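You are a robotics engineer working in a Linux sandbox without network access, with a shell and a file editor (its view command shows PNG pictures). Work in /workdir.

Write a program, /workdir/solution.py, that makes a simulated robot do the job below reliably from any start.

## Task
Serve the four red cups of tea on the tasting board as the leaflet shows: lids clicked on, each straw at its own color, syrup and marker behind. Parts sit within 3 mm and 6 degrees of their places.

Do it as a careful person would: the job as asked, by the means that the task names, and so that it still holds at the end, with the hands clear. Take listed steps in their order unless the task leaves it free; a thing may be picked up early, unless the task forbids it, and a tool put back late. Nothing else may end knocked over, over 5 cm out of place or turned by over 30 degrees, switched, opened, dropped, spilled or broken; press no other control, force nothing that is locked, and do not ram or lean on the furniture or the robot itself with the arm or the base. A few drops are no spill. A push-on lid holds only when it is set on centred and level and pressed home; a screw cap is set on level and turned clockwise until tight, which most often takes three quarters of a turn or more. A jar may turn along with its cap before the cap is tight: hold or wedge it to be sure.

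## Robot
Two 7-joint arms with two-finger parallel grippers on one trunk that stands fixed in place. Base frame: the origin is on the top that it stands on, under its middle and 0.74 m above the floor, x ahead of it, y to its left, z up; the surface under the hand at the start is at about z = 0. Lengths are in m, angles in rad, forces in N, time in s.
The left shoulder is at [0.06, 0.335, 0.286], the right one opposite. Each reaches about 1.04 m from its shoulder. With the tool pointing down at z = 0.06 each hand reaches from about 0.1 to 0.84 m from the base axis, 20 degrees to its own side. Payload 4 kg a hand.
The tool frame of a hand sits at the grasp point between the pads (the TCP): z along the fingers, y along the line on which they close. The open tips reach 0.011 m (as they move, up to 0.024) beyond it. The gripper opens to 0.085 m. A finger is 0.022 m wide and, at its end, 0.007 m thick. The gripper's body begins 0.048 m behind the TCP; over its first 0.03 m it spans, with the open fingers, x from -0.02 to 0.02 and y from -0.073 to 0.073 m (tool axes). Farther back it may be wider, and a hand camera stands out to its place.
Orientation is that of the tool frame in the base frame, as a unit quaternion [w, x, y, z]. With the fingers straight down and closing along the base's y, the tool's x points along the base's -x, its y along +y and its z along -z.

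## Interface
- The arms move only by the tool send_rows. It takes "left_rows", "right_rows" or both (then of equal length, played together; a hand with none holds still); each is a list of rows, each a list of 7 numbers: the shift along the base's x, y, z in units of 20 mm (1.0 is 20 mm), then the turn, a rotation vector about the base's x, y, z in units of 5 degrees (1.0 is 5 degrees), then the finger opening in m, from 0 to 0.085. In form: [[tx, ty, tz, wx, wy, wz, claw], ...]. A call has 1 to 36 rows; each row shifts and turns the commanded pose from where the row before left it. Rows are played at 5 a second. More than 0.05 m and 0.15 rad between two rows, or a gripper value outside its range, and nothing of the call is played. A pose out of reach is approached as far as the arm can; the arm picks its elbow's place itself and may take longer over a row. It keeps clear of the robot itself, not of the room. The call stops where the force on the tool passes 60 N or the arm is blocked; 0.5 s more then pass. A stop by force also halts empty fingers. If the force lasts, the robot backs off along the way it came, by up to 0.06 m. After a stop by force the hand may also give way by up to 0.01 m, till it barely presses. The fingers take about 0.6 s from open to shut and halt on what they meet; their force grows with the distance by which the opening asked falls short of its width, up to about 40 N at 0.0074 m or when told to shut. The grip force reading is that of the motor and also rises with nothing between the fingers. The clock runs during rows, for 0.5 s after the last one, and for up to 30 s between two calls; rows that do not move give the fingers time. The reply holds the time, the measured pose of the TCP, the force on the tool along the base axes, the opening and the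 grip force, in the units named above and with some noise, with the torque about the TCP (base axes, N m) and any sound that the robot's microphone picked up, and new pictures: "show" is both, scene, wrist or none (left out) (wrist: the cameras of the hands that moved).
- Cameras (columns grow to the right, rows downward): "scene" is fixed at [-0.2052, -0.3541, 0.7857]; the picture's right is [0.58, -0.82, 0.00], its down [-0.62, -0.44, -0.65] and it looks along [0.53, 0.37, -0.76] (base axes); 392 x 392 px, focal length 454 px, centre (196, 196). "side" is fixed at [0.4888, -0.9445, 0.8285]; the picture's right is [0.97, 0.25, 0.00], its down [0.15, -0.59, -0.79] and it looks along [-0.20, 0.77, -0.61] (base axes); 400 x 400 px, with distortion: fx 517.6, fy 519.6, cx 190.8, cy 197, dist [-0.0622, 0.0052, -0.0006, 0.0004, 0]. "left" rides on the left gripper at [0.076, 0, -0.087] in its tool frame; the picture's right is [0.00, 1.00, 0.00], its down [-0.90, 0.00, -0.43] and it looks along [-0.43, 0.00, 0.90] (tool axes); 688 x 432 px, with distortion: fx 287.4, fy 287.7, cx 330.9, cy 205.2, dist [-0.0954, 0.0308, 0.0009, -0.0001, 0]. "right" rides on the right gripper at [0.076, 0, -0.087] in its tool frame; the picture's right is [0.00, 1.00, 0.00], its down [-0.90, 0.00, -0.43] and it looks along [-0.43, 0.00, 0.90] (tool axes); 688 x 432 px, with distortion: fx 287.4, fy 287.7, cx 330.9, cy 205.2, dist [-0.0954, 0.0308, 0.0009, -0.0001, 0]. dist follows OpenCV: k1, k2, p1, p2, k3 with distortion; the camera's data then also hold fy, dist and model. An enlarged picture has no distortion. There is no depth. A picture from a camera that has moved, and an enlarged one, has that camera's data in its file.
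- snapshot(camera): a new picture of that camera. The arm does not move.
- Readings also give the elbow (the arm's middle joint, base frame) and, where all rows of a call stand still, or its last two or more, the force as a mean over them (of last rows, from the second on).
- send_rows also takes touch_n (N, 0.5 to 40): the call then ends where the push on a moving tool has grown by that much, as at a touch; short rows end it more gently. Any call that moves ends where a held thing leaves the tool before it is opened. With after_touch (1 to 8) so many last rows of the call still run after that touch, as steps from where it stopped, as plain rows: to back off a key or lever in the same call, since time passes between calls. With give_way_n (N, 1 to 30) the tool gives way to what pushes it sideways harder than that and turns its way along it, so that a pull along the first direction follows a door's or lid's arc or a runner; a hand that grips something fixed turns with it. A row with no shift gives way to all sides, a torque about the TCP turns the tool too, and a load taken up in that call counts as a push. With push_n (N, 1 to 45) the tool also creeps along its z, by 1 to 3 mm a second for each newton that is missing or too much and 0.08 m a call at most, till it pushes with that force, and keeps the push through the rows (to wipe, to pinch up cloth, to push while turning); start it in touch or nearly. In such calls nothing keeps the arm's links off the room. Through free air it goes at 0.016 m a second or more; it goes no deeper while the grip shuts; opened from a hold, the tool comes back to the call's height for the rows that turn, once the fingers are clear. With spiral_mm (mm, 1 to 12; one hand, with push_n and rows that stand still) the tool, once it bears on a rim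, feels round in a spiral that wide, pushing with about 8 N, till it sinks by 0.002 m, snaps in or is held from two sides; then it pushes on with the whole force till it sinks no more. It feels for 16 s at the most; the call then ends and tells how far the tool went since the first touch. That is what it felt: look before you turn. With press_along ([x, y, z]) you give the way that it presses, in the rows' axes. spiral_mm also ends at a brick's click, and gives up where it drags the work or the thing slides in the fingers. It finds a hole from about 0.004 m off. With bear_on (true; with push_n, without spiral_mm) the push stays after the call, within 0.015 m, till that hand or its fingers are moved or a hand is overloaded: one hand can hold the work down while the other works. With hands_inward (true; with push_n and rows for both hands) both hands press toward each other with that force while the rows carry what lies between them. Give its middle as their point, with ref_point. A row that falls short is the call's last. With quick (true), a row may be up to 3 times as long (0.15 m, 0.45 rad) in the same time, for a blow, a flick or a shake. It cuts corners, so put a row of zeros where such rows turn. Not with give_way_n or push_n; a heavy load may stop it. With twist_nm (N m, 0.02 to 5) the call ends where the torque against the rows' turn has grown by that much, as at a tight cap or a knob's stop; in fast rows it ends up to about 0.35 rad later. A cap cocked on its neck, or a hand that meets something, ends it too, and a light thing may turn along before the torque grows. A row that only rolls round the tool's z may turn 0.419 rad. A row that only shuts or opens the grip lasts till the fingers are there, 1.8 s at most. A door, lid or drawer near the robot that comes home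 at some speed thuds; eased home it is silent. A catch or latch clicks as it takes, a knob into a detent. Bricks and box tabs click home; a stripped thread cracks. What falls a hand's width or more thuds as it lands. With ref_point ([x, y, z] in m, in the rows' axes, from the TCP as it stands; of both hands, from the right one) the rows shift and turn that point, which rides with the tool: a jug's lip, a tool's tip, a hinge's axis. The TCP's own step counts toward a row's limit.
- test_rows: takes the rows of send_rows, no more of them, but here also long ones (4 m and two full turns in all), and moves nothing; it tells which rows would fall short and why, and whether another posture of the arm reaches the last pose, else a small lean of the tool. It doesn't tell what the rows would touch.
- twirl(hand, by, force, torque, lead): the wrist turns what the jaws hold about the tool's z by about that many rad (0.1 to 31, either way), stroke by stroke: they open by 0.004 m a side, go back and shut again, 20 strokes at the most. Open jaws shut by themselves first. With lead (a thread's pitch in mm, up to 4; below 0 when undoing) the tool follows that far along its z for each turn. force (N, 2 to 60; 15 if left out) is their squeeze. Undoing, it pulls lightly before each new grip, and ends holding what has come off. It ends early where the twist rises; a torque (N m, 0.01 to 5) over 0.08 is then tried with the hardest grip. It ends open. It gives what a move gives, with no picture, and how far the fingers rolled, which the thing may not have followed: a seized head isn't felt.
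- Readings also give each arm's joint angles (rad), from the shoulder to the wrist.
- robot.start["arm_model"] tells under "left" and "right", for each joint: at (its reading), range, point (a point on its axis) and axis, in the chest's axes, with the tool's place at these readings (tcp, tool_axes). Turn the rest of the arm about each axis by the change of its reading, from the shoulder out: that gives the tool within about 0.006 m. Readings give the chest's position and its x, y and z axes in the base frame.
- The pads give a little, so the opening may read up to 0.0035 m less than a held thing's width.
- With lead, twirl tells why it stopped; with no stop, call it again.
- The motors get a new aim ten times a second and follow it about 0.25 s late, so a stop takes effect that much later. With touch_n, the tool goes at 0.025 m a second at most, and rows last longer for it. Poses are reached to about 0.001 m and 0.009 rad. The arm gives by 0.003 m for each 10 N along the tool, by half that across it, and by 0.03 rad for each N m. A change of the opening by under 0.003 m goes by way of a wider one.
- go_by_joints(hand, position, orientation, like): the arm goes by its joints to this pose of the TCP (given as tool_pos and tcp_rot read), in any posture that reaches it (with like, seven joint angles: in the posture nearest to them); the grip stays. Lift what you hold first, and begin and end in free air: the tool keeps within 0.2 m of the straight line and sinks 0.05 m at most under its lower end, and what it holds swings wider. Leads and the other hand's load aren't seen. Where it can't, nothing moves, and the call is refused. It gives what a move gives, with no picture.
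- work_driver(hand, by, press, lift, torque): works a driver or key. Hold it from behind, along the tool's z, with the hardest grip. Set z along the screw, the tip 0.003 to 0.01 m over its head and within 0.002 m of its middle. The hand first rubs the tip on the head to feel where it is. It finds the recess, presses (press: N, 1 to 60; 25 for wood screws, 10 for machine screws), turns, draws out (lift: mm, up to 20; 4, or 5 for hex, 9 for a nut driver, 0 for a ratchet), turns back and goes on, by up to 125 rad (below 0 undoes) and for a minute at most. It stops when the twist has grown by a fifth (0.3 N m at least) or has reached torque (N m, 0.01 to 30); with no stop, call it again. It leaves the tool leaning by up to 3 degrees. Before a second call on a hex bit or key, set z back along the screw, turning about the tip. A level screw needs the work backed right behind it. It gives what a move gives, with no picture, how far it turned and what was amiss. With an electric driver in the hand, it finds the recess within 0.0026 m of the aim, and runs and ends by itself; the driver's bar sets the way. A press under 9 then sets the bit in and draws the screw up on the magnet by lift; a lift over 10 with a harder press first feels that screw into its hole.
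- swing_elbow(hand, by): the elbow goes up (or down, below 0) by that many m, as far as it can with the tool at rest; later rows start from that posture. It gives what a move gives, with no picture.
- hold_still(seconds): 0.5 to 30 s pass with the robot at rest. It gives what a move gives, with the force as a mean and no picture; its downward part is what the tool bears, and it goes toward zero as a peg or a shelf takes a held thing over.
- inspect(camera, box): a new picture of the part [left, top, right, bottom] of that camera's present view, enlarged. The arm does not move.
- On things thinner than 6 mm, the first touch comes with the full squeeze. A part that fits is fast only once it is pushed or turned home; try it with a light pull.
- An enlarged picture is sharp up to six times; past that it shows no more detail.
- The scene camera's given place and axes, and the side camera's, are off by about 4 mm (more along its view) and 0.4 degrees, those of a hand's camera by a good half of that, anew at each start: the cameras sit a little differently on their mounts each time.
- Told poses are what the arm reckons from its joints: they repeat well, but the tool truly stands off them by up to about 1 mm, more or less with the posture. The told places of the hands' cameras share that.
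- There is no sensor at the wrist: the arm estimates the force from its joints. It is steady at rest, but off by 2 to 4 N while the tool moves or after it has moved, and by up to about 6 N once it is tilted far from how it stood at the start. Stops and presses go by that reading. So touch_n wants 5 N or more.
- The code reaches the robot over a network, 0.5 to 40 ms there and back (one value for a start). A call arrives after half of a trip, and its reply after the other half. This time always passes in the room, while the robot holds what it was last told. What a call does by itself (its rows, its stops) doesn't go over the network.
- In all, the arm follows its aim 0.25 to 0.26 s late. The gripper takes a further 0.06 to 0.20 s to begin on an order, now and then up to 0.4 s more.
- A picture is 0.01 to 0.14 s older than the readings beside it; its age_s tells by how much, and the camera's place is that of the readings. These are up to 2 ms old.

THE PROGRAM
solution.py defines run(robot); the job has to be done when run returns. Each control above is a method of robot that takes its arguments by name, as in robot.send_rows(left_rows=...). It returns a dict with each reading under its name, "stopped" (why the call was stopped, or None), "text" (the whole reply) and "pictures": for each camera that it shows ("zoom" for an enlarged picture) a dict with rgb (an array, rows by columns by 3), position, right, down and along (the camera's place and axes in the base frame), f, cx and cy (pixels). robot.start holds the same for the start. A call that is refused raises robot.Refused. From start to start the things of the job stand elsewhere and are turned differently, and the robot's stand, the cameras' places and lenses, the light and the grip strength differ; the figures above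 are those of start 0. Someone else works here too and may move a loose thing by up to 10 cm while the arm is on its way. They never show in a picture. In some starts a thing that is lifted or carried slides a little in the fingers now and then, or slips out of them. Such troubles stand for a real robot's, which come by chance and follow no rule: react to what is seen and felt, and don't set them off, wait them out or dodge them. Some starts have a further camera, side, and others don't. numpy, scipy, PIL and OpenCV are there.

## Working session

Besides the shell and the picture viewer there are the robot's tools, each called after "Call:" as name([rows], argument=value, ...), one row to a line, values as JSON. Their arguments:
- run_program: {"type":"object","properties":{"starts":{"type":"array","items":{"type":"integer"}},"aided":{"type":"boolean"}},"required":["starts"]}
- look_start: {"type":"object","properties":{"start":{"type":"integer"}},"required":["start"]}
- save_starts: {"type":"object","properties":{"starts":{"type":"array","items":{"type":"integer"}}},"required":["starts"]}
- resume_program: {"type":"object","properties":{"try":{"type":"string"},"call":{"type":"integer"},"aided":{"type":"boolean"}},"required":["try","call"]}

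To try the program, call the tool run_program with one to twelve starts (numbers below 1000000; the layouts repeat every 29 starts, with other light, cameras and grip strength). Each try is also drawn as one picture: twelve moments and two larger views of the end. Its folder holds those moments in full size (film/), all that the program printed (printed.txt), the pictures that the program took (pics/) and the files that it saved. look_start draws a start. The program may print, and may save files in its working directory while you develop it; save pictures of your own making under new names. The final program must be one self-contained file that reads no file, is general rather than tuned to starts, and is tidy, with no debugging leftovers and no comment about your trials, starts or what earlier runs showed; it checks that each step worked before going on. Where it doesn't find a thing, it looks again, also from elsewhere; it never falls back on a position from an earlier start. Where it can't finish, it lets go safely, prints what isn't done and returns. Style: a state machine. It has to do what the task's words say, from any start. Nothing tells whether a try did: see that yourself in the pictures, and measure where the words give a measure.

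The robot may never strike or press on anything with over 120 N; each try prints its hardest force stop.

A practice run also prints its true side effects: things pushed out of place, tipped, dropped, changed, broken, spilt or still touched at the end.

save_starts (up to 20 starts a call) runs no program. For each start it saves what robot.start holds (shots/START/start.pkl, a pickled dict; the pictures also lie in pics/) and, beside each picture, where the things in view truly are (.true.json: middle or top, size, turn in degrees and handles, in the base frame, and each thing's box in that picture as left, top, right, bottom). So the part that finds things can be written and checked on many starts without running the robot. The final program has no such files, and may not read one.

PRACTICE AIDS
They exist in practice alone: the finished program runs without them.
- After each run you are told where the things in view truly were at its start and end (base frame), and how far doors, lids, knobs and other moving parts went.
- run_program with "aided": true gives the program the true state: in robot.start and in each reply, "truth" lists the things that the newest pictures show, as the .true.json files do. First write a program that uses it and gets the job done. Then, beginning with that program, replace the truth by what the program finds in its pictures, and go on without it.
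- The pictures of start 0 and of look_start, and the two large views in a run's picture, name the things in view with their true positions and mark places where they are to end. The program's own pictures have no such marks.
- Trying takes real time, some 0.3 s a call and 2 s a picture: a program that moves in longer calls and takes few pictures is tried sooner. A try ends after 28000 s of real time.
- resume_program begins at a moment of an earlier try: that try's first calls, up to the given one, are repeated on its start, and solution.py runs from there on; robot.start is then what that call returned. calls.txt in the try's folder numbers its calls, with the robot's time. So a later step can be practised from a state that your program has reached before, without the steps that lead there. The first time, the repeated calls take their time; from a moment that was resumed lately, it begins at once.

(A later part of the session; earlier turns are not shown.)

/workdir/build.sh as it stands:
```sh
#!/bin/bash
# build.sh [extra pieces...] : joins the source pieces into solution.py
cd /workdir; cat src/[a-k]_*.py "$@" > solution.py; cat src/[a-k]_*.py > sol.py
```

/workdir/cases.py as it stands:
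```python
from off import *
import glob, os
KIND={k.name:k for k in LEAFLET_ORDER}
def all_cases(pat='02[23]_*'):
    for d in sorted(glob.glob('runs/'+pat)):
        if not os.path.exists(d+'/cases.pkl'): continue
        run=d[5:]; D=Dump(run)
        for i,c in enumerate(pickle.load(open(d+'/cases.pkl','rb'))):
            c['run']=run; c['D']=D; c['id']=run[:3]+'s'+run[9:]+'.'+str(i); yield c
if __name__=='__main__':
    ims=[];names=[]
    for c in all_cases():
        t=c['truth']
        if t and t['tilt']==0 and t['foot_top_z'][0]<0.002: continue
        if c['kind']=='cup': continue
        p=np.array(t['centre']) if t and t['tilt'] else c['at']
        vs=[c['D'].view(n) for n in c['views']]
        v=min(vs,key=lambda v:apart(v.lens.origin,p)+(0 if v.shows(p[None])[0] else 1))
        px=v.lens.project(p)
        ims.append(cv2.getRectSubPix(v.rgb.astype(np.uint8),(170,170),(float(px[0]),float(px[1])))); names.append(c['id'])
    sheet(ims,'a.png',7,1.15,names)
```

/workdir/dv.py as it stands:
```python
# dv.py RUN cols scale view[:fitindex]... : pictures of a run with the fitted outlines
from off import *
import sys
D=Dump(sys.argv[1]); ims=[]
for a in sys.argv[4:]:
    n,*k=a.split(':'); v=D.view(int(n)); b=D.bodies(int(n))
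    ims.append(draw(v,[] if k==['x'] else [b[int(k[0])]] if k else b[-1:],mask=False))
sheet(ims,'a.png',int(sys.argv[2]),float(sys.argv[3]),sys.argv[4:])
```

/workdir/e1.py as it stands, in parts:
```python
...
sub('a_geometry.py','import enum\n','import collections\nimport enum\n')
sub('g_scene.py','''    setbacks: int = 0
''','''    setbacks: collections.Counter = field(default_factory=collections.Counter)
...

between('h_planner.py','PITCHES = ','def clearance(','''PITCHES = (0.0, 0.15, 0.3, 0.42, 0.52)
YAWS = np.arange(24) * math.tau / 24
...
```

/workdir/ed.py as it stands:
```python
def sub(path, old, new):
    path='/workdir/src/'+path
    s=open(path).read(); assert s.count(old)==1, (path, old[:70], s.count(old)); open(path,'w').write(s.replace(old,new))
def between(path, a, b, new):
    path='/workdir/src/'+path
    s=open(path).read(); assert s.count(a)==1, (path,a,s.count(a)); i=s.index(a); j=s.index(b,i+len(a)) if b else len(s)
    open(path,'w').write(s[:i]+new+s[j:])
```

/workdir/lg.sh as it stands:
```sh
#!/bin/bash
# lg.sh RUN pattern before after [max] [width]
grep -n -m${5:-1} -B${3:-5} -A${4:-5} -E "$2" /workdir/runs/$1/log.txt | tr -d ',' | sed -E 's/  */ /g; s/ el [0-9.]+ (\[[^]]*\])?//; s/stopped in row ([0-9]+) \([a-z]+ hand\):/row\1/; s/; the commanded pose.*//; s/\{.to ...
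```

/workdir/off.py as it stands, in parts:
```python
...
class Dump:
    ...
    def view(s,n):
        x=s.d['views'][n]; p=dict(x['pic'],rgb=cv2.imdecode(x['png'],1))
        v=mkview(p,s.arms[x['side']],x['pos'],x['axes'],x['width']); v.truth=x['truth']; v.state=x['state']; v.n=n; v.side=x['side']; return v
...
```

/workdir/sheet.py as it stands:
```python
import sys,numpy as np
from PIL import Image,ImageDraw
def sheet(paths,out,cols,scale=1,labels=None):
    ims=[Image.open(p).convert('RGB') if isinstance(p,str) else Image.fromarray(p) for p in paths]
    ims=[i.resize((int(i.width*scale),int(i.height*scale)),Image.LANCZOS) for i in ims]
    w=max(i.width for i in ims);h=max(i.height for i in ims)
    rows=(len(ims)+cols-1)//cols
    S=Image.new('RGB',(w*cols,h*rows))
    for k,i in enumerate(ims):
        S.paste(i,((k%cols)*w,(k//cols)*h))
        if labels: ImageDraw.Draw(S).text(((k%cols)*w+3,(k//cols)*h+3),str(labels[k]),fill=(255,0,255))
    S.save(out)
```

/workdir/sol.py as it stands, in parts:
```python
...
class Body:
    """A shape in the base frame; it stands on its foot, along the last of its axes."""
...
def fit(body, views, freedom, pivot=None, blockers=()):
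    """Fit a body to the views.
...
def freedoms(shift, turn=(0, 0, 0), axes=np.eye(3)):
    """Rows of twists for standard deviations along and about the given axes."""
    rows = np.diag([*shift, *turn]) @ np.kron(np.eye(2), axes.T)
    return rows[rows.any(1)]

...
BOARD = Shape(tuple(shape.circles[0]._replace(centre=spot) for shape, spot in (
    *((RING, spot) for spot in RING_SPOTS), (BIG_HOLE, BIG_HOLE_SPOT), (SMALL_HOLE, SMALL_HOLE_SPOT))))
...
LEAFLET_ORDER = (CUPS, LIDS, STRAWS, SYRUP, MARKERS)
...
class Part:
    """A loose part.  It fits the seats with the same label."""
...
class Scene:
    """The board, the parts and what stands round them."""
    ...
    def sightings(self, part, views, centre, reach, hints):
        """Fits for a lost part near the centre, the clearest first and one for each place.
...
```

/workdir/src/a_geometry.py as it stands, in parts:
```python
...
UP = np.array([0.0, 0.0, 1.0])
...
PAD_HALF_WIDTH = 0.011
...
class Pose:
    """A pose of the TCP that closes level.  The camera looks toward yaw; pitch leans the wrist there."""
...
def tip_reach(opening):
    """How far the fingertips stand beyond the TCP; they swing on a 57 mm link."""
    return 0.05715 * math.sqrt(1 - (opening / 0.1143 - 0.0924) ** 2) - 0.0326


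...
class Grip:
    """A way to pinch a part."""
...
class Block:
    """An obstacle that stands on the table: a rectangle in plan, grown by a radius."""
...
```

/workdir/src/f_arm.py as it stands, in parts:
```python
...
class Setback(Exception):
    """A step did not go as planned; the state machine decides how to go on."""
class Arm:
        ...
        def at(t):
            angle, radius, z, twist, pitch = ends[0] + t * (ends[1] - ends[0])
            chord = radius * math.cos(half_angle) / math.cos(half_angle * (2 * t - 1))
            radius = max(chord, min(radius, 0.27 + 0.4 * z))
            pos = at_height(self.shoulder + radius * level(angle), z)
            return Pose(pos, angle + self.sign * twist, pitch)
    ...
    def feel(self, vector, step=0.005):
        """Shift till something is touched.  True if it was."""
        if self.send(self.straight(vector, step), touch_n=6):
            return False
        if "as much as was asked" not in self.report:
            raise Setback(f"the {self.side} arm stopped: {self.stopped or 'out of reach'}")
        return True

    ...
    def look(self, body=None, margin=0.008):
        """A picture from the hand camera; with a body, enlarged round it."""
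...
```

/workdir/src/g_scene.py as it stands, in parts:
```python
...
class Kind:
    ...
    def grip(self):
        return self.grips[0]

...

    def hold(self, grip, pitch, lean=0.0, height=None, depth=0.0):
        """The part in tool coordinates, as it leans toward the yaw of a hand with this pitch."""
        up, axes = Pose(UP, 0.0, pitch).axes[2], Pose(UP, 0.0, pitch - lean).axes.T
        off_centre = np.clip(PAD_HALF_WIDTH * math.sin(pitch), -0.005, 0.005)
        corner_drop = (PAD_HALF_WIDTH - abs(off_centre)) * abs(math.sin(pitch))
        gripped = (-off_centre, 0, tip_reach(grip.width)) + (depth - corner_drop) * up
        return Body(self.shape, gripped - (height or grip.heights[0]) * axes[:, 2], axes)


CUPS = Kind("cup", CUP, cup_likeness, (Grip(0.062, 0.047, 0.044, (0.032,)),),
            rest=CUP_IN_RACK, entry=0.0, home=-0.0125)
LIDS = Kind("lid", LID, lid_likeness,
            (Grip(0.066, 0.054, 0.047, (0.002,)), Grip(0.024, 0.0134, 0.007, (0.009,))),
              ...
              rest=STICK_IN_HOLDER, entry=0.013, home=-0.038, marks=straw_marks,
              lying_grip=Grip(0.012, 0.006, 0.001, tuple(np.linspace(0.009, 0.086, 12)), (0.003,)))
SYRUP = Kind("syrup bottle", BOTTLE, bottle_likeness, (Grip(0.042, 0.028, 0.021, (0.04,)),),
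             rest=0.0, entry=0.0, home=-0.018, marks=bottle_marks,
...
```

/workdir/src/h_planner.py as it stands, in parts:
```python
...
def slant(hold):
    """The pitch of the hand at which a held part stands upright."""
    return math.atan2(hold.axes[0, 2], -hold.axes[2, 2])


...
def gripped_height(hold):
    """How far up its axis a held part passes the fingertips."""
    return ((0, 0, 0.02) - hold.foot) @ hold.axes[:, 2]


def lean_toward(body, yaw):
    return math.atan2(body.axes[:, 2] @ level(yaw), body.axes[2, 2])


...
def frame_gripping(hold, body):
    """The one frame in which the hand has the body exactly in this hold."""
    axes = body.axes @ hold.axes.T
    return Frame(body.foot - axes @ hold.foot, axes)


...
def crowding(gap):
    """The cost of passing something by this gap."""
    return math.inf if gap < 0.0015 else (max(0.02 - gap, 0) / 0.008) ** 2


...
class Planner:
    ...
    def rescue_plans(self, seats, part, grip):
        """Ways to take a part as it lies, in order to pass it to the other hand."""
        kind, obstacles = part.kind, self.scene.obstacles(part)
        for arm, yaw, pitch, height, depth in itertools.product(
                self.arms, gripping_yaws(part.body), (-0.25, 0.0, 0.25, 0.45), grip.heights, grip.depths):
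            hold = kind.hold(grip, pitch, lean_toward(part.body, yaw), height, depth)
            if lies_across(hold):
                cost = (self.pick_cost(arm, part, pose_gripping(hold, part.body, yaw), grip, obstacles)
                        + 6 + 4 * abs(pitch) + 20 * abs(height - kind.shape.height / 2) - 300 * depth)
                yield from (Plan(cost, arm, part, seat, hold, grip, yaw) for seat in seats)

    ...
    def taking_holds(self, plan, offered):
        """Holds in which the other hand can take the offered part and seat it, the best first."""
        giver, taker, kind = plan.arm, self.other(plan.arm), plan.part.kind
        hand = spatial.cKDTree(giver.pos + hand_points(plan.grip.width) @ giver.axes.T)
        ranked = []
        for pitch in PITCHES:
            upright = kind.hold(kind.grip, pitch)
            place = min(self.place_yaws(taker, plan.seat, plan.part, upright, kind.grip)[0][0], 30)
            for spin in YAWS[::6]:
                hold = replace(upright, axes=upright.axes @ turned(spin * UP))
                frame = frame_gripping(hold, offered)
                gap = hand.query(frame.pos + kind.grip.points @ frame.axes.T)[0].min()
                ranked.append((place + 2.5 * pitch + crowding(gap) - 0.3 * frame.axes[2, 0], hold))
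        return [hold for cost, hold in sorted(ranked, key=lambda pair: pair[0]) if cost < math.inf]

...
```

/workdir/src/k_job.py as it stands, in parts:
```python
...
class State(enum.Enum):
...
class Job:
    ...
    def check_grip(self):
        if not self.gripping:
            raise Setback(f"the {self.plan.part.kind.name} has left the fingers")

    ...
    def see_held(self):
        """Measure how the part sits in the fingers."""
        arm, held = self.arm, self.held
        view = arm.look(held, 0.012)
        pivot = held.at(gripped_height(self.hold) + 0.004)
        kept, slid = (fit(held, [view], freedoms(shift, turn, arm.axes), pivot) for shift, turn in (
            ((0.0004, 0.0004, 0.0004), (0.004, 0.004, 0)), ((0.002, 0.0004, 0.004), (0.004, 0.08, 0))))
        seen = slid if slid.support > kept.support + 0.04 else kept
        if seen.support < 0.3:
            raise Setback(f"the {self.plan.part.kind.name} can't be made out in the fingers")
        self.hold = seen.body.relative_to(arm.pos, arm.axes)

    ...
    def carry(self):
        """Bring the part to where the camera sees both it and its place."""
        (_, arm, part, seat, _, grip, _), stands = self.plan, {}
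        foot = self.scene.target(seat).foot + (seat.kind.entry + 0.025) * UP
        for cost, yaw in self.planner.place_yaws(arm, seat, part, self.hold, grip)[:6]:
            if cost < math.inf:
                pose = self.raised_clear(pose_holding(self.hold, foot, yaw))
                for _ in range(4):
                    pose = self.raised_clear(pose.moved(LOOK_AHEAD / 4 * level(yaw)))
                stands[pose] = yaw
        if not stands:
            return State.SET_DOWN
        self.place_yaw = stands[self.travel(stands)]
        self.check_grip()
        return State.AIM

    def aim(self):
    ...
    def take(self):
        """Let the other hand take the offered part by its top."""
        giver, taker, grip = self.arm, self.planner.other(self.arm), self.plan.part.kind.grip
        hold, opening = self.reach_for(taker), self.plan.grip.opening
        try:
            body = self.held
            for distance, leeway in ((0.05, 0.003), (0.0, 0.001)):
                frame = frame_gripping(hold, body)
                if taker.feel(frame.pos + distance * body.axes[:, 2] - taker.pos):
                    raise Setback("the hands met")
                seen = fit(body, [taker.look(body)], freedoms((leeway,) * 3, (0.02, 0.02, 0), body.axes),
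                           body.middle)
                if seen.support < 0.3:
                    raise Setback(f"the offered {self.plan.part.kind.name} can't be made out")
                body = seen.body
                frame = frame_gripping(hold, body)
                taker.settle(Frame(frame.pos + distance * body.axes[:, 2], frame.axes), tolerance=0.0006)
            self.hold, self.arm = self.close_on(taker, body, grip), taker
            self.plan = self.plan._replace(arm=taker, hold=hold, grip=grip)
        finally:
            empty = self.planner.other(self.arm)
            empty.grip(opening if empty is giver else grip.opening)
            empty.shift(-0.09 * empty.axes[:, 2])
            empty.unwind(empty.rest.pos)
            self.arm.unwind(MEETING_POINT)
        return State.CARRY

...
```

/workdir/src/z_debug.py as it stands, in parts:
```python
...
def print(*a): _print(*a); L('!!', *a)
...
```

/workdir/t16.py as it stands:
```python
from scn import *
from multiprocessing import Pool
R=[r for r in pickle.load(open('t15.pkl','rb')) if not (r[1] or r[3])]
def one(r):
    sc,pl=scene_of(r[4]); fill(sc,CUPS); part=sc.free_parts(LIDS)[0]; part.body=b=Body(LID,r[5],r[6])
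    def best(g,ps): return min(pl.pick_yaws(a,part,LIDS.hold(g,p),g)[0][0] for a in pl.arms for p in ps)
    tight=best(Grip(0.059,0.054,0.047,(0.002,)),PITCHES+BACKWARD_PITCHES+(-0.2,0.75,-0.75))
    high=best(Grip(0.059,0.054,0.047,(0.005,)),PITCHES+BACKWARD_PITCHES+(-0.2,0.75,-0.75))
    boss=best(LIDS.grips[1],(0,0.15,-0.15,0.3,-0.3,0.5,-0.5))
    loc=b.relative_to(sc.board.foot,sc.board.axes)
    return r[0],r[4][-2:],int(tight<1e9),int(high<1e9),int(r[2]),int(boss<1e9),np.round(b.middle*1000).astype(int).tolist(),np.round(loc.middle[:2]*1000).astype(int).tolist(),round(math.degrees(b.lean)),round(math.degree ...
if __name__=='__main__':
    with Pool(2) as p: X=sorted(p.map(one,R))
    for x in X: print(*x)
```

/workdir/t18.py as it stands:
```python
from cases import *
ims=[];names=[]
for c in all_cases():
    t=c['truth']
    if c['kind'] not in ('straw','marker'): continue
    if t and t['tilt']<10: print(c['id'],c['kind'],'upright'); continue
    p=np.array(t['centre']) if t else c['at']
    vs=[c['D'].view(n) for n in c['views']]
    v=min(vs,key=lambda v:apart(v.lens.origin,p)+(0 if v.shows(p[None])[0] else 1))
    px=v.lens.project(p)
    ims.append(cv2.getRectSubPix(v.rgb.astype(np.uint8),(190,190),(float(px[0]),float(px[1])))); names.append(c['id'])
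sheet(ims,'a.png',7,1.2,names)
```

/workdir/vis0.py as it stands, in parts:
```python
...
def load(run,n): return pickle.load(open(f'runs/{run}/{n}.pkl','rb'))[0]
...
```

View /workdir/a.png

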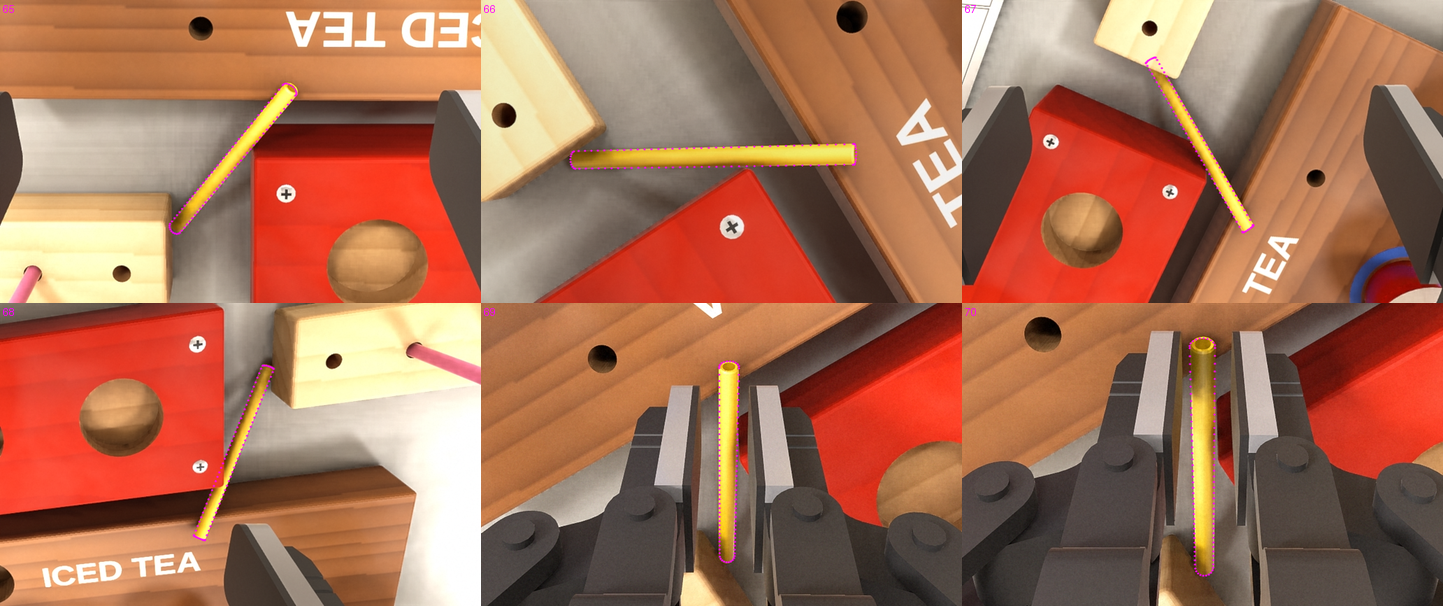

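```bash
cd /workdir && ./lg.sh 033_start6 " 938.0 OFFER" 8 32 1 190; ./lg.sh 033_start7 " 824.6 OFFER" 2 48 1 190
```

```text
589- 931.3 colour green {'blue': 0.0 'pink': 0.0 'green': 1.0 'yellow': 0.0}
590- 931.3 GRASP
591- 932.3 #577 r 2r [221.8 59.3 113.5] F [-0.2 -0.3 -0.8] w 0.0083 0.0
592- 935.2 #578 r 12r [221.4 59.7 59.4] F [-1.2 0.4 -0.8] w 0.0083 0.0 T 
593- 935.2 fit straw [135] 0.83 [235.0 -28.1 34.7] d [0.1 0.6 0.2] lean [-8.7 56.6] true [228.0 17.0 35.0] tilt 90 err [-0.2 1.9 0.4]
594- 935.2 fit straw [135 134] 0.86 [235.0 -28.1 34.8] d [-0.1 -0.0 0.1] lean [-8.7 56.6] true [228.0 17.0 35.0] tilt 90 err [-0.3 1.8 0.5]
595- 936.3 #580 r 1r [221.4 59.8 59.5] F [-1.3 0.5 -1.1] w 0.0056 39.2
596- 938.0 #581 r 6r [221.7 59.6 94.9] F [-0.9 0.4 -0.6] w 0.0056 39.2
597: 938.0 OFFER
598- 943.6 #583 r 25r [282.8 34.5 282.9] F [-1.1 0.2 0.7] w 0.0056 39.3 
599- 949.2 #584 r 25r [359.6 0.2 388.1] F [-0.5 1.3 -1.0] w 0.0056 39.4 
600- 952.6 #585 go_by_joints [359.6 -0.4 390.5] el [0.0809 -0.3179 0.7061] [0.79 0.05 0.55 1.94 -1.03 1.14 -1.36] 
601- 952.6 fit straw [136] 0.58 [360.0 9.4 368.9] d [0.4 0.0 0.3] lean [0.1 45.4] true [361.0 48.0 398.0] tilt 129 err [-0.9 -1.0 -0.2]
602- 952.6 fit straw [136] 0.71 [360.2 10.4 368.8] d [0.5 1.1 0.2] lean [0.1 46.9] true [361.0 48.0 398.0] tilt 129 err [-0.7 1.3 -1.9]
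603- 952.6 TAKE
604- 953.8 #587 l 1r [235.1 604.0 359.9] F [-2.3 -2.3 -2.0] w 0.018 0.1
605- 960.6 #588 go_by_joints [360.7 170.4 480.5] el [0.0681 0.537 0.6521] [1.56 -0.53 1.25 1.74 -0.43 1.3 1.35] 
606- 963.5 #589 l 12r [360.4 127.7 451.7] F [-3.3 -0.6 -0.4] w 0.018 0.1 T 
607- 963.5 fit straw [137] 0.66 [358.0 -0.1 370.3] d [-2.2 -10.5 1.5] lean [2.0 46.9] true [361.0 49.0 398.0] tilt 129 err [-1.4 -10.2 -0.4]
608- 964.5 #591 l 2r [362.8 118.5 454.1] F [-1.7 -0.6 -1.3] w 0.018 0.1
609- 967.2 #592 l 12r [362.6 84.0 428.5] F [-1.1 0.5 -3.2] w 0.018 0.0 T heard: thud thud | row11 the held thing left the tool
610- 968.0 #593 l 1r [362.5 83.9 428.4] F [-1.2 0.4 -3.1] w 0.018 0.0
611- 969.9 #594 l 7r [365.9 158.0 479.5] F [-0.6 -1.5 -1.6] w 0.018 0.1
612- 977.5 #595 go_by_joints [235.2 604.3 359.4] el [0.0622 0.3458 0.7062] [-1.11 0.04 -0.11 1.65 0.0 1.45 2.34] 
613- 988.8 #596 go_by_joints [360.6 0.2 389.7] el [0.161 -0.243 0.685] [0.75 0.32 -0.11 1.2 0.03 1.62 2.32] 
614- 988.8 !! take: the left arm stopped: row11 the held thing left the tool
615- 988.8 RECOVER
616- 989.8 #597 r 1r [360.6 0.2 389.7] F [-1.3 1.1 -0.2] w 0.01 0.1
617- 989.8 SEARCH
618- 990.9 #598 r 3r [360.1 -0.3 409.5] F [-0.5 -0.1 -0.3] w 0.01 0.1
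619- 992.9 #600 r 7r [322.0 1.7 194.6] F [-2.4 -0.9 -0.5] w 0.0852 0.1
620- 995.5 #603 r 10r [420.9 -38.8 195.3] F [-3.1 1.0 -0.1] w 0.0852 0.0 
621- 998.1 #606 r 10r [425.4 68.0 194.3] F [-1.2 0.7 0.0] w 0.0852 0.0 
622-1002.4 #609 r 18r [452.2 -92.1 213.0] F [-1.1 0.9 0.1] w 0.0852 0.0 
623-1002.4 fit board [138 139 140 141] 0.74 [174.8 -97.9 31.9] d [0.3 -0.1 -0.1] lean [0.0 0.0] true [201.0 -100.0 16.0] tilt 0 err [-26.2 2.1 16.0]
624-1002.4 sight 0.2 straw [138 139 140 141] 0.77 [242.0 -47.5 36.2] lean 88 true [242.0 -49.0 35.0] tilt 90 err [0.0 1.5 1.2]
625-1015.8 #612 r 31r [189.0 -48.1 142.8] F [-2.5 0.7 -0.7] w 0.0852 0.1 
626-1018.9 #615 r 12r [267.8 -87.1 144.1] F [-1.8 0.8 0.3] w 0.0852 0.0 
627-1021.9 #618 r 12r [257.5 -12.8 153.6] F [-2.2 -0.3 -1.6] w 0.0852 0.1 
628-1025.0 #621 r 12r [291.9 -134.5 162.6] F [-1.3 0.8 -0.6] w 0.0852 0.0 
629-1025.0 sight 0.05 straw [142 143 144 145] 0.79 [242.4 -47.9 34.4] lean 90 true [242.0 -49.0 35.0] tilt 90 err [0.4 1.1 -0.6]
564- 822.9 #531 r 1r [277.1 -201.4 27.3] F [-0.4 1.4 -0.4] w 0.0057 31.5
565- 824.6 #532 r 6r [277.3 -201.7 62.2] F [-0.7 2.7 -1.0] w 0.0057 31.2
566: 824.6 OFFER
567- 830.0 #534 r 24r [326.6 -119.5 265.4] F [0.0 -0.3 -0.8] w 0.0057 30.9 
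568- 835.3 #535 r 24r [359.2 0.4 391.5] F [1.0 -0.2 -0.7] w 0.0057 31.4 
569- 838.5 #536 go_by_joints [360.3 -0.1 390.1] el [0.081 -0.317 0.706] [0.82 0.05 0.57 1.94 -1.02 1.15 -1.37] 
570- 838.5 fit straw [106] 0.93 [361.5 -4.6 353.3] d [1.0 0.3 0.8] lean [-0.3 45.2] true [360.0 31.0 383.0] tilt 127 err [1.2 1.8 -0.5]
571- 838.5 fit straw [106] 0.93 [361.5 -4.1 353.3] d [1.1 0.8 0.7] lean [-0.3 45.3] true [360.0 31.0 383.0] tilt 127 err [1.2 2.4 -0.6]
572- 838.5 TAKE
573- 840.3 #538 l 1r [233.5 604.8 360.0] F [-0.2 -0.2 -0.5] w 0.0175 0.1
574- 848.3 #539 go_by_joints [360.9 149.8 473.4] el [0.0729 0.524 0.659] [1.59 -0.49 1.22 1.74 -0.4 1.25 1.3] 
575- 851.2 #540 l 12r [360.3 109.0 442.4] F [1.0 0.5 2.1] w 0.0175 0.0 T 
576- 851.2 fit straw [107] 0.77 [360.6 2.7 369.4] d [-0.9 7.4 16.1] lean [-0.4 43.7] true [360.0 31.0 383.0] tilt 127 err [0.2 8.0 17.1]
577- 852.5 #542 l 3r [359.4 113.9 462.6] F [0.5 -0.1 1.0] w 0.0175 0.0
578- 855.4 #543 l 12r [359.5 75.3 431.1] F [-0.1 -0.4 1.4] w 0.0175 0.1 T 
579- 855.4 fit straw [108] 0.46 [360.2 1.3 370.3] d [-0.4 -1.4 0.9] lean [-0.6 44.6] true [360.0 31.0 383.0] tilt 127 err [-0.3 7.3 17.1]
580- 856.4 #545 l 2r [359.6 75.8 429.9] F [0.2 -0.6 1.1] w 0.0175 0.0
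581- 857.3 #546 l 1r [359.6 75.8 429.9] F [0.2 -0.5 1.3] w 0.0057 31.1
582- 858.2 #547 r 1r [360.3 0.1 389.9] F [0.4 0.4 0.7] w 0.0122 0.1
583- 860.1 #548 r 7r [360.8 -71.1 445.8] F [-0.6 0.1 0.8] w 0.0122 0.2
584- 871.6 #549 go_by_joints [237.6 -596.8 360.3] el [0.0609 -0.338 0.7071] [-0.09 -0.01 0.91 1.69 0.0 1.45 2.34] 
585- 871.6 #550 REFUSED go_by_joints it found no way there; nothing moved
586- 876.0 #551 go_by_joints [359.9 0.4 390.1] el [0.1532 0.2381 0.6862] [0.82 0.32 -0.02 1.21 0.0 1.61 0.75] 
587- 876.0 CARRY
588- 881.9 #553 l 26r [285.7 89.0 195.6] F [0.4 -1.0 -0.9] w 0.0057 30.8 
589- 881.9 AIM
590- 881.9 fit straw [109] 0.86 [286.0 89.7 100.1] d [0.6 0.6 -0.1] lean [-0.1 -0.0] true [293.0 87.0 131.0] tilt 178 err [-7.2 2.6 16.6]
591- 881.9 fit straw [109] 0.86 [286.7 89.5 98.3] d [1.3 0.4 -2.0] lean [0.3 -0.2] true [293.0 87.0 131.0] tilt 178 err [-6.0 2.3 14.8]
592- 881.9 fit lid [110] 0.94 [231.4 104.2 62.1] d [-0.9 0.1 0.8] lean [-0.3 -0.2] true [231.0 104.0 68.0] tilt 0 err [0.3 0.2 0.6]
593- 881.9 INSERT
594- 883.6 #556 l 5r [231.4 104.3 195.0] F [1.3 -0.1 -0.6] w 0.0057 31.3
595- 885.0 #557 l 5r [231.7 102.9 185.9] F [0.7 -0.1 0.8] w 0.0057 31.8T row4 TOUCH
596- 885.0 !! insert: the green straw met something on its way down
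597- 885.0 RECOVER
598- 886.1 #558 l 3r [231.3 104.1 206.1] F [0.8 0.3 -0.4] w 0.0057 31.0
599- 886.1 CARRY
600- 887.7 #560 l 5r [285.2 88.6 194.3] F [-0.2 0.5 0.6] w 0.0057 31.1
601- 887.7 AIM
602- 887.7 fit straw [111] 0.82 [285.2 89.7 98.9] d [-0.2 0.4 0.1] lean [0.0 -0.2] true [293.0 87.0 130.0] tilt 177 err [-7.8 2.5 16.4]
603- 887.7 fit straw [111] 0.88 [286.8 89.3 92.9] d [1.4 0.0 -5.8] lean [-1.2 0.1] true [293.0 87.0 130.0] tilt 177 err [-7.2 2.4 10.4]
604- 887.7 fit lid [112] 0.93 [231.0 104.5 62.1] d [-1.3 0.4 0.8] lean [-0.3 -0.2] true [231.0 104.0 68.0] tilt 0 err [-0.1 0.4 0.6]
605- 887.7 INSERT
606- 889.5 #563 l 5r [231.6 103.2 194.8] F [0.1 -0.4 -0.2] w 0.0057 31.1
607- 890.8 #564 l 4r [232.2 102.6 186.3] F [0.2 -0.6 1.1] w 0.0057 31.8T row4 TOUCH
608- 890.8 !! insert: the green straw met something on its way down
609- 890.8 RECOVER
610- 891.9 #565 l 3r [231.5 102.7 206.1] F [0.0 0.1 -0.2] w 0.0057 31.4
611- 891.9 CARRY
612- 893.5 #567 l 5r [286.1 89.1 200.3] F [-0.7 0.1 0.5] w 0.0057 30.9
613- 893.5 AIM
614- 893.5 fit straw [113] 0.91 [285.3 90.8 98.9] d [-0.4 0.5 -0.0] lean [0.1 -0.5] true [292.0 88.0 136.0] tilt 176 err [-6.6 2.4 10.4]
```

```bash
cd /workdir && python3 dv.py 033_start7 4 0.56 58 59 60 61 135:x 136:x 137:x 138:x; grep -n "sight 0.2" runs/033_start7/log.txt | cut -c1-170 | sed -n '1,3p;14,30p'
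```

```text
346: 430.2    sight 0.2 straw [54, 55, 56, 57] 0.77 [309.6, -55.7, 29.8] lean 90 true [306.0, -56.0, 35.0] tilt 90 err [3.6, 0.3, -5.2]
381: 496.5    sight 0.2 straw [64, 65, 66, 67] 0.88 [317.1, -3.4, 32.7] lean 95 true [316.0, -3.0, 35.0] tilt 90 err [1.1, -0.4, -2.3]
469: 636.6    sight 0.2 straw [82, 83, 84, 85] 0.78 [354.4, -77.4, 32.4] lean 86 true [353.0, -76.0, 33.0] tilt 86 err [1.4, -1.4, -0.6]
797:1301.6    sight 0.2 straw [168, 169, 170, 171] 0.57 [214.0, -35.3, 40.2] lean 168 true [235.0, 30.0, 71.0] tilt 179 err [-21.0, -65.3, -30.8]
798:1301.6    sight 0.2 straw [168, 169, 170, 171] 0.5 [229.9, -26.9, 17.1] lean 157 true [235.0, 30.0, 71.0] tilt 179 err [-5.1, -56.9, -53.9]
799:1301.6    sight 0.2 straw [168, 169, 170, 171] 0.45 [223.4, -26.1, 32.0] lean 160 true [235.0, 30.0, 71.0] tilt 179 err [-11.6, -56.1, -39.0]
820:1389.0    sight 0.2 straw [184, 185, 186, 187] 0.53 [255.4, -62.6, 33.2] lean 25 true [320.0, -57.0, 35.0] tilt 90 err [-64.6, -5.6, -1.8]
821:1389.0    sight 0.2 straw [184, 185, 186, 187] 0.23 [270.4, -80.4, 115.1] lean 156 true [320.0, -57.0, 35.0] tilt 90 err [-49.6, -23.4, 80.1]
822:1389.0    sight 0.2 straw [184, 185, 186, 187] 0.0 [277.2, -59.0, 95.5] lean 157 true [320.0, -57.0, 35.0] tilt 90 err [-42.8, -2.0, 60.5]
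```

View /workdir/a.png

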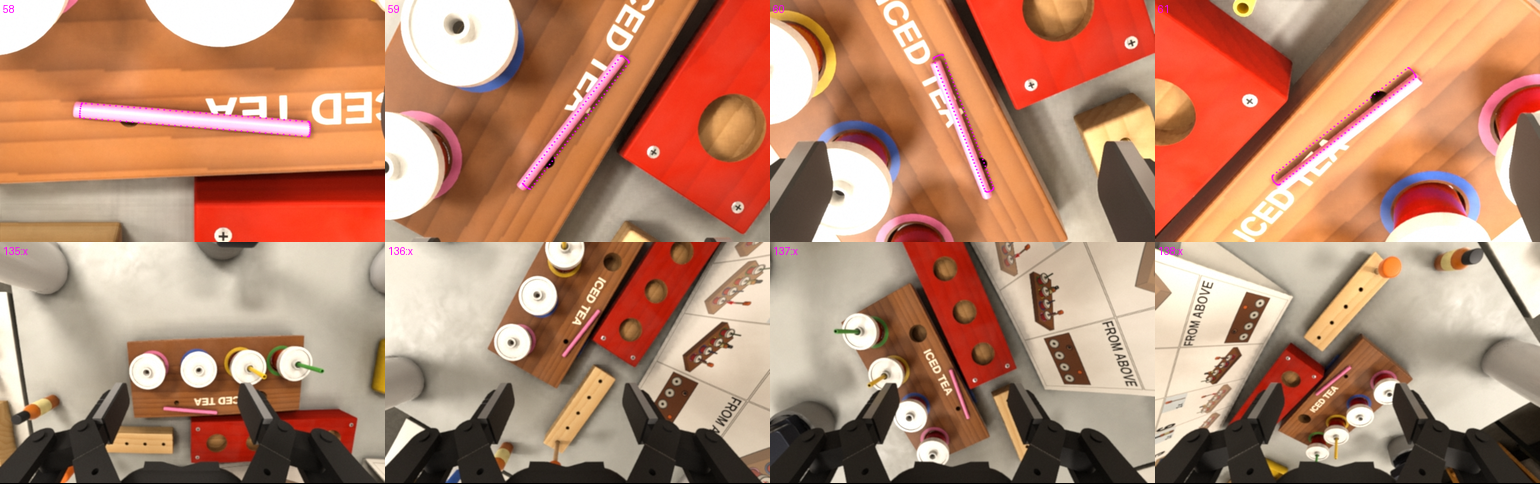

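```bash
cd /workdir && ls runs/033_start7 runs/033_start7/film | head -40; python3 - <<'E'
from off import *
D=Dump('033_start7')
seen=set()
for n in range(130,len(D.d['views'])):
    for t in D.d['views'][n]['truth'] or []:
        if 'straw' in t['name']:
            k=(t['name'],tuple(np.round(np.array(t['centre'])*1000)),t['tilt'])
            if k not in seen: seen.add(k); print(n,k)
E
```

```text
runs/033_start7:
calls.txt
dump.pkl
film
film.png
log.txt
pics
printed.txt
solution.py

runs/033_start7/film:
00_0s.png
01_44s.png
02_98s.png
03_138s.png
04_231s.png
05_320s.png
06_504s.png
07_706s.png
08_876s.png
09_1033s.png
10_1285s.png
11_1430s.png
130 ('reusable straw', (np.float64(286.0), np.float64(91.0), np.float64(149.0)), 180)
130 ('reusable straw', (np.float64(235.0), np.float64(30.0), np.float64(71.0)), 179)
130 ('reusable straw', (np.float64(395.0), np.float64(-216.0), np.float64(55.0)), 0)
130 ('reusable straw', (np.float64(306.0), np.float64(-56.0), np.float64(35.0)), 90)
132 ('reusable straw', (np.float64(229.0), np.float64(105.0), np.float64(71.0)), 180)
135 ('reusable straw', (np.float64(337.0), np.float64(-49.0), np.float64(3.0)), 90)
135 ('reusable straw', (np.float64(320.0), np.float64(-57.0), np.float64(35.0)), 90)
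```

```bash
cd /workdir && wc -l t15.py t16.py t17.py t18.py; cat t15.py; echo ------; cat t17.py; ls -d runs/0[12]* | tr '\n' ' '
```

```text
  53 t15.py
  14 t16.py
   6 t17.py
  12 t18.py
  85 total
from scn import *
import sys
from multiprocessing import Pool
def lid_at(mid,normal):
    ax=axes_facing(unit(np.array(normal,float)),np.array([1,0.1,0.01])); return Body(LID,mid-0.0065*ax[:,2],ax)
def poses(sc,rng):
    B=sc.board; X,Y=B.axes[:,0],B.axes[:,1]; cups=[p.body.foot for p in sc.parts if p.kind is CUPS]
    solid=sc.blocks(*sc.parts)
    def ok(b): 
        P=b.surface(); return all((s.distance(P+0.0015*UP)>0).all() for s in solid) and all(((np.hypot(*(P-c)[:,:2].T)>0.015+0.0072*(P[:,2]-c[2])/0.043)|(P[:,2]>c[2]+0.046)).all() for c in cups) and np.hypot(*P[:,:2].T).min()>0.055
    def draw(name,f):
        for _ in range(300):
            b=f()
            if ok(b): return name,b
    for flip in (1,1,1,-1):
        z=0.0065
        def table():
            return lid_at(at_height(B.carry(np.array([rng.uniform(-0.1,0.15),rng.uniform(-0.21,0.21),0])),z),(0,0,flip))
        def board():
            return lid_at(at_height(B.carry(np.array([rng.uniform(-0.04,0.09),rng.uniform(-0.15,0.15),0])),z+0.032),(0,0,flip))
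        def edge():
            side=rng.choice(4,p=(0.35,0.15,0.25,0.25)); a=rng.uniform(0.65,1.25)
            e,o=[((-0.044,rng.uniform(-0.15,0.15)),-X),((0.096,rng.uniform(-0.15,0.15)),X),((rng.uniform(-0.04,0.09),0.155),Y),((rng.uniform(-0.04,0.09),-0.155),-Y)][side]
            e=B.carry(np.array([*e,0])); n=o*math.sin(a)+UP*math.cos(a); d=o*math.cos(a)-UP*math.sin(a)
            return lid_at(e+d*(0.032/math.sin(a)-0.0266)+n*(0.0065 if flip>0 else 0.004),n*flip)
        def cup():
            a=rng.uniform(0.68,0.85); c=cups[rng.integers(4)]; o=level(rng.uniform(0,math.tau))
            e=at_height(c+0.0245*o,0.067); n=o*math.sin(a)+UP*math.cos(a); d=o*math.cos(a)-UP*math.sin(a)
            b=lid_at(e+d*(0.035/math.sin(a)-0.0266)+n*(0.0075 if flip>0 else 0.005),n*flip)
            return b if solid[-1].distance(b.middle[None]+0.0266*d-0.01*UP)[0]==0 else lid_at(c,UP)
        def oncup():
            a=rng.uniform(0.0,0.2); c=cups[rng.integers(4)]; o=level(rng.uniform(0,math.tau))
            return lid_at(at_height(c+0.008*o,0.0735+0.02*a),(o*math.sin(a)+UP*math.cos(a))*flip)
        for f in (table,board,edge,cup,oncup):
            r=draw(f.__name__+('+' if flip>0 else '-'),f)
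            if r: yield r
def one(run):
    sc,pl=scene_of(run); fill(sc,CUPS); rng=np.random.default_rng(1); out=[]
    part=sc.free_parts(LIDS)[0]; seats=[s for s in sc.seats if s.kind is LIDS][:1]
    for rep in range(2):
      for name,b in list(poses(sc,rng)):
        part.body=b
        def best(g,ps): return min(pl.pick_yaws(a,part,LIDS.hold(g,p),g)[0][0] for a in pl.arms for p in ps)
        rim=best(LIDS.grips[0],PITCHES+BACKWARD_PITCHES); boss=best(LIDS.grips[1],(0,0.15,-0.15))
        res=min([p.cost for a in pl.arms for p in pl.rescue_plans(a,seats,part)]+[math.inf]) if part.fallen else math.inf
        out.append((name,rim<1e9,boss<1e9,res<1e9,run,b))
    return [o[:5]+(o[5].foot,o[5].axes) for o in out]
if __name__=='__main__':
    runs=['029_start49','029_start50','029_start52','029_start54','029_start56','029_start57','027_start5','027_start22']
    with Pool(2) as p: R=sum(p.map(one,runs),[])
    pickle.dump(R,open('t15.pkl','wb'))
    for n in sorted({r[0] for r in R}):
        X=np.array([r[1:4] for r in R if r[0]==n]); print(n,len(X),'rim %.2f rim|res %.2f boss %.2f any %.2f'%(X[:,0].mean(),(X[:,0]|X[:,2]).mean(),X[:,1].mean(),X.any(1).mean()))
------
from scn import *
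for run in ['029_start49','029_start52','029_start57','027_start5','027_start22']:
    sc,pl=scene_of(run); fill(sc,CUPS); part=sc.free_parts(LIDS)[0]; seat=[s for s in sc.seats if s.kind is LIDS][0]
    for arm in pl.arms:
        hold=LIDS.hold(LIDS.grip,-0.42); plan=Plan(0,arm,part,seat,hold,LIDS.grip,0)
        print(run,arm.side,np.round(sc.board.foot[:2],2),[np.round(p.carry(hold.foot)[:2],2).tolist() for p in itertools.islice(pl.free_spots(plan,hold),3)])
runs/010_start0 runs/010_start12 runs/010_start5 runs/011_start0 runs/012_start0 runs/013_start0 runs/014_start0 runs/015_start0 runs/016_start0 runs/016_start1 runs/016_start2 runs/016_start3 runs/017_start1 runs/017_start2 runs/018_start1 runs/019_start2 runs/020_start1 runs/020_start10 runs/020_start2 runs/020_start4 runs/020_start6 runs/020_start7 runs/020_start8 runs/020_start9 runs/021_start10 runs/021_start11 runs/021_start12 runs/021_start13 runs/021_start14 runs/021_start15 runs/021_start16 runs/021_start17 runs/021_start18 runs/021_start19 runs/022_start20 runs/022_start21 runs/022_start23 runs/022_start24 runs/023_start22 runs/023_start25 runs/023_start26 runs/023_start27 runs/024_start12 runs/024_start4 runs/024_start5 runs/025_start22 runs/025_start5 runs/026_start22 runs/027_start22 runs/027_start5 runs/028_start20 runs/028_start23 runs/028_start28 runs/029_start49 runs/029_start50 runs/029_start52 runs/029_start53 runs/029_start54 runs/029_start55 runs/029_start56 runs/029_start57 
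```

```bash
cd /workdir && ./build.sh && cat > t19.py <<'E'
# replay all recorded searches offline; prints error of the best sighting against the nearest true part that is not known
from off import *
import sys,glob,os
from multiprocessing import Pool
K={k.name:k for k in LEAFLET_ORDER}; TN={'lid':'cup lid','straw':'straw','syrup bottle':'bottle','marker':'marker','cup':'sample cup'}
def scene(f):
    sc=Scene(); sc.board=Body(BOARD,*f['board']); sc.stands=[Block(**b) for b in f['stands']]
    sc.parts=[Part(K[k],Body(K[k].shape,ft,a),l) for k,l,ft,a in f['parts']]; return sc
def one(job):
    run,idx=job; D=Dump(run); out=[]
    for i in idx:
        f=D.d['finds'][i]; sc=scene(f); kind=K[f['kind']]; views=[D.view(n) for n in f['views']]
        part=Part(kind,Body(kind.shape,f['centre']),f['label'])
        r=list(sc.sightings(part,views,f['centre'],f['reach'],[Body(kind.shape,*h) for h in f['hints']]))
        ts={tuple(t['centre']):t for v in views for t in v.truth or [] if TN[f['kind']] in t['name']}
        known=[p.body.middle for p in sc.parts if p.kind is kind]
        ts=[t for t in ts.values() if all(np.linalg.norm(np.array(t['centre'])-k)>0.012 for k in known)]
        def err(s): return min([(np.linalg.norm(s.body.middle-t['centre']),t['tilt']) for t in ts],default=(9,0))
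        out.append((run,i,f['kind'],f['reach'],[(round(float(s.support),2),round(err(s)[0]*1000,1),err(s)[1],round(math.degrees(s.body.lean))) for s in r[:3]]))
    return out
if __name__=='__main__':
    jobs=[]
    for p in sorted(glob.glob('runs/*/dump.pkl')):
        run=p.split('/')[1]
        if int(run[:3])<int(sys.argv[1]): continue
        try: fs=pickle.load(open(p,'rb')).get('finds',[])
        except Exception: continue
        idx=[i for i,f in enumerate(fs) if 'parts' in f and (len(sys.argv)<3 or f['kind'] in sys.argv[2])]
        if idx: jobs.append((run,idx))
    with Pool(2) as p: R=sum(p.map(one,jobs,1),[])
    pickle.dump(R,open('t19.pkl','wb'))
    for r in R:
        if not r[4] or r[4][0][1]>(2.5 if r[3]<0.1 else 4) or r[4][0][0]<0.5: print(*r)
    print(len(R))
E
time python3 t19.py 16 2>&1 | tail -70
```

```text
Still running in the background as job /tmp/bash_jobs.1000/47d49bf8b2a0 (pid 7984).
```

```bash
cd /workdir && cat > e2.py <<'E'
from ed import *
between('g_scene.py','    def hold(self, grip, pitch','\n\nCUPS = Kind','''    def hold(self, grip, slant, height=None, depth=0.0):
        """The part in tool coordinates; it stands upright when the hand's pitch is this slant."""
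        skew = math.remainder(slant, math.pi / 2)
        inward, axes = Pose(UP, 0.0, skew).axes[2], Pose(UP, 0.0, slant).axes.T
        off_centre = np.clip(PAD_HALF_WIDTH * math.sin(skew), -0.005, 0.005)
        corner_drop = (PAD_HALF_WIDTH - abs(off_centre)) * abs(math.sin(skew))
        gripped = (-off_centre, 0, tip_reach(grip.width)) + (depth - corner_drop) * inward
        return Body(self.shape, gripped - (height or grip.heights[0]) * axes[:, 2], axes)
''')
sub('g_scene.py',"lying_grip=Grip(0.012, 0.006, 0.001, tuple(np.linspace(0.009, 0.086, 12)), (0.003,)))",
"lying_grip=Grip(0.012, 0.006, 0.001, tuple(np.linspace(0.009, 0.086, 12)),\n                              (0.007, 0.003)))")
sub('h_planner.py',"hold = kind.hold(grip, pitch, lean_toward(part.body, yaw), height, depth)","hold = kind.hold(grip, pitch - lean_toward(part.body, yaw), height, depth)")
sub('h_planner.py','''        """Holds in which the other hand can take the offered part and seat it, the best first."""
''','''        """Holds in which the other hand can take the offered part and seat it, the best first.

        With the two hands crosswise, the taker's camera sees best how the part has slid.
        """
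''')
sub('h_planner.py',"ranked.append((place + 2.5 * pitch + crowding(gap) - 0.3 * frame.axes[2, 0], hold))",
"""parallel = abs(frame.axes[:, 1] @ giver.axes[:, 1])
                ranked.append((place + 2.5 * pitch + crowding(gap) + 8 * parallel
                               - 0.3 * frame.axes[0, 0], hold))""")
sub('k_job.py','''                self.check_grip()
                self.see_held()
                return State.TAKE''','''                self.check_grip()
                return State.TAKE''')
between('k_job.py','            body = self.held\n            for distance','                if seen.support < 0.3:\n                    raise Setback(f"the offered','''            body = self.held
            pivot = body.at(gripped_height(self.hold))
            for distance, shift, turn in ((0.05, 0.003, 0.07), (0.0, 0.001, 0.01)):
                frame = frame_gripping(hold, body)
                if taker.feel(frame.pos + distance * body.axes[:, 2] - taker.pos):
                    raise Setback("the hands met")
                seen = fit(body, [taker.look(body, 0.008 + 3 * shift)],
                           freedoms((shift, 0.0002, shift), (0.003, turn, 0.003), giver.axes), pivot)
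''')
E
python3 e2.py; sleep 420; cat /tmp/bash_jobs.1000/47d49bf8b2a0/stdout
```

```text
027_start5 3 syrup bottle 0.05 [(0.13, np.float64(231.7), 0, 14), (0.12, np.float64(227.2), 0, 52), (0.0, np.float64(192.4), 0, 34)]
027_start5 4 syrup bottle 0.05 [(0.19, np.float64(251.6), 0, 30), (0.14, np.float64(244.3), 0, 51), (0.0, np.float64(203.5), 0, 36)]
027_start5 5 syrup bottle 0.05 [(0.38, np.float64(232.3), 0, 31), (0.38, np.float64(222.8), 0, 30), (0.15, np.float64(244.3), 0, 152)]
027_start5 8 syrup bottle 0.05 [(0.16, np.float64(111.1), 0, 90), (0.09, np.float64(103.9), 0, 106)]
027_start5 11 syrup bottle 0.05 [(0.39, np.float64(4.2), 0, 6), (0.24, np.float64(34.6), 0, 5)]
027_start5 12 syrup bottle 0.2 [(0.86, np.float64(4.3), 0, 2), (0.85, np.float64(25.7), 0, 6), (0.83, np.float64(20.3), 0, 4)]
027_start5 14 syrup bottle 0.05 [(0.41, np.float64(23.1), 0, 172), (0.31, np.float64(6.9), 0, 9)]
028_start20 0 lid 0.2 [(0.37, np.float64(14.8), 44, 174)]
028_start20 3 lid 0.05 []
028_start20 7 lid 0.2 [(0.76, np.float64(4.1), 0, 177)]
028_start20 9 lid 0.2 [(0.71, np.float64(5.4), 0, 178)]
028_start23 2 lid 0.2 [(0.75, np.float64(4.3), 0, 177)]
028_start23 4 lid 0.2 [(0.74, np.float64(4.5), 0, 178)]
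028_start28 5 lid 0.05 []
028_start28 13 lid 0.2 []
028_start28 14 lid 0.05 []
028_start28 15 lid 0.2 []
028_start28 17 lid 0.05 [(0.39, np.float64(4.2), 68, 112)]
028_start28 18 lid 0.05 [(0.15, np.float64(297.6), 68, 103)]
028_start28 19 lid 0.2 []
028_start28 20 lid 0.2 []
028_start28 21 lid 0.05 [(0.14, np.float64(259.7), 68, 95)]
032_start2 25 syrup bottle 0.05 [(0.15, np.float64(10.2), 90, 92)]
032_start2 26 syrup bottle 0.2 [(0.2, np.float64(21.4), 90, 92), (0.15, np.float64(42.9), 90, 64)]
032_start2 27 syrup bottle 0.2 [(0.17, np.float64(236.8), 90, 147)]
032_start3 1 straw 0.05 [(0.81, np.float64(2.9), 0, 0), (0.59, np.float64(13.5), 0, 180)]
033_start6 12 straw 0.2 [(0.72, np.float64(7.2), 0, 1), (0.61, np.float64(9.3), 0, 179)]
033_start7 0 straw 0.2 [(0.77, np.float64(6.3), 90, 90)]
033_start7 1 straw 0.05 [(0.74, np.float64(6.7), 90, 90)]
033_start7 10 straw 0.2 [(0.36, np.float64(61.1), 90, 16), (0.27, np.float64(25.2), 90, 53)]
033_start7 11 straw 0.05 [(0.7, np.float64(116.5), 90, 159), (0.68, np.float64(115.7), 90, 21), (0.18, np.float64(61.4), 90, 16)]
033_start7 12 straw 0.2 [(0.27, np.float64(316.4), 90, 47)]
033_start7 13 straw 0.05 [(0.28, np.float64(297.6), 90, 143), (0.27, np.float64(321.9), 90, 153), (0.23, np.float64(330.1), 90, 122)]
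033_start7 14 straw 0.2 [(0.19, np.float64(84.7), 90, 31), (0.0, np.float64(94.8), 90, 32)]
033_start7 15 straw 0.2 [(0.42, np.float64(100.3), 90, 152), (0.4, np.float64(91.1), 90, 151), (0.07, np.float64(345.6), 90, 33)]
033_start7 16 straw 0.05 [(0.37, np.float64(72.2), 90, 161), (0.16, np.float64(62.7), 90, 39), (0.09, np.float64(145.9), 90, 30)]
033_start7 17 straw 0.05 [(0.39, np.float64(93.0), 90, 170), (0.27, np.float64(101.2), 90, 27), (0.27, np.float64(88.2), 90, 160)]
033_start7 18 straw 0.2 [(0.57, np.float64(108.3), 90, 168), (0.5, np.float64(96.7), 90, 157), (0.45, np.float64(101.5), 90, 160)]
033_start7 19 straw 0.05 [(0.18, np.float64(73.3), 90, 159), (-0.05, np.float64(108.2), 90, 167)]
033_start7 20 straw 0.05 [(0.38, np.float64(70.1), 90, 18), (0.17, np.float64(60.9), 90, 37), (-0.1, np.float64(96.5), 90, 157)]
033_start7 21 straw 0.05 [(0.23, np.float64(63.8), 90, 11), (0.17, np.float64(73.0), 90, 163), (0.15, np.float64(61.5), 90, 144)]
033_start7 22 straw 0.2 [(0.53, np.float64(64.9), 90, 25), (0.23, np.float64(97.1), 90, 156), (0.0, np.float64(74.1), 90, 157)]
033_start7 23 straw 0.05 [(0.44, np.float64(96.4), 90, 165), (0.43, np.float64(101.3), 90, 11), (0.03, np.float64(65.5), 90, 24)]
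235
```

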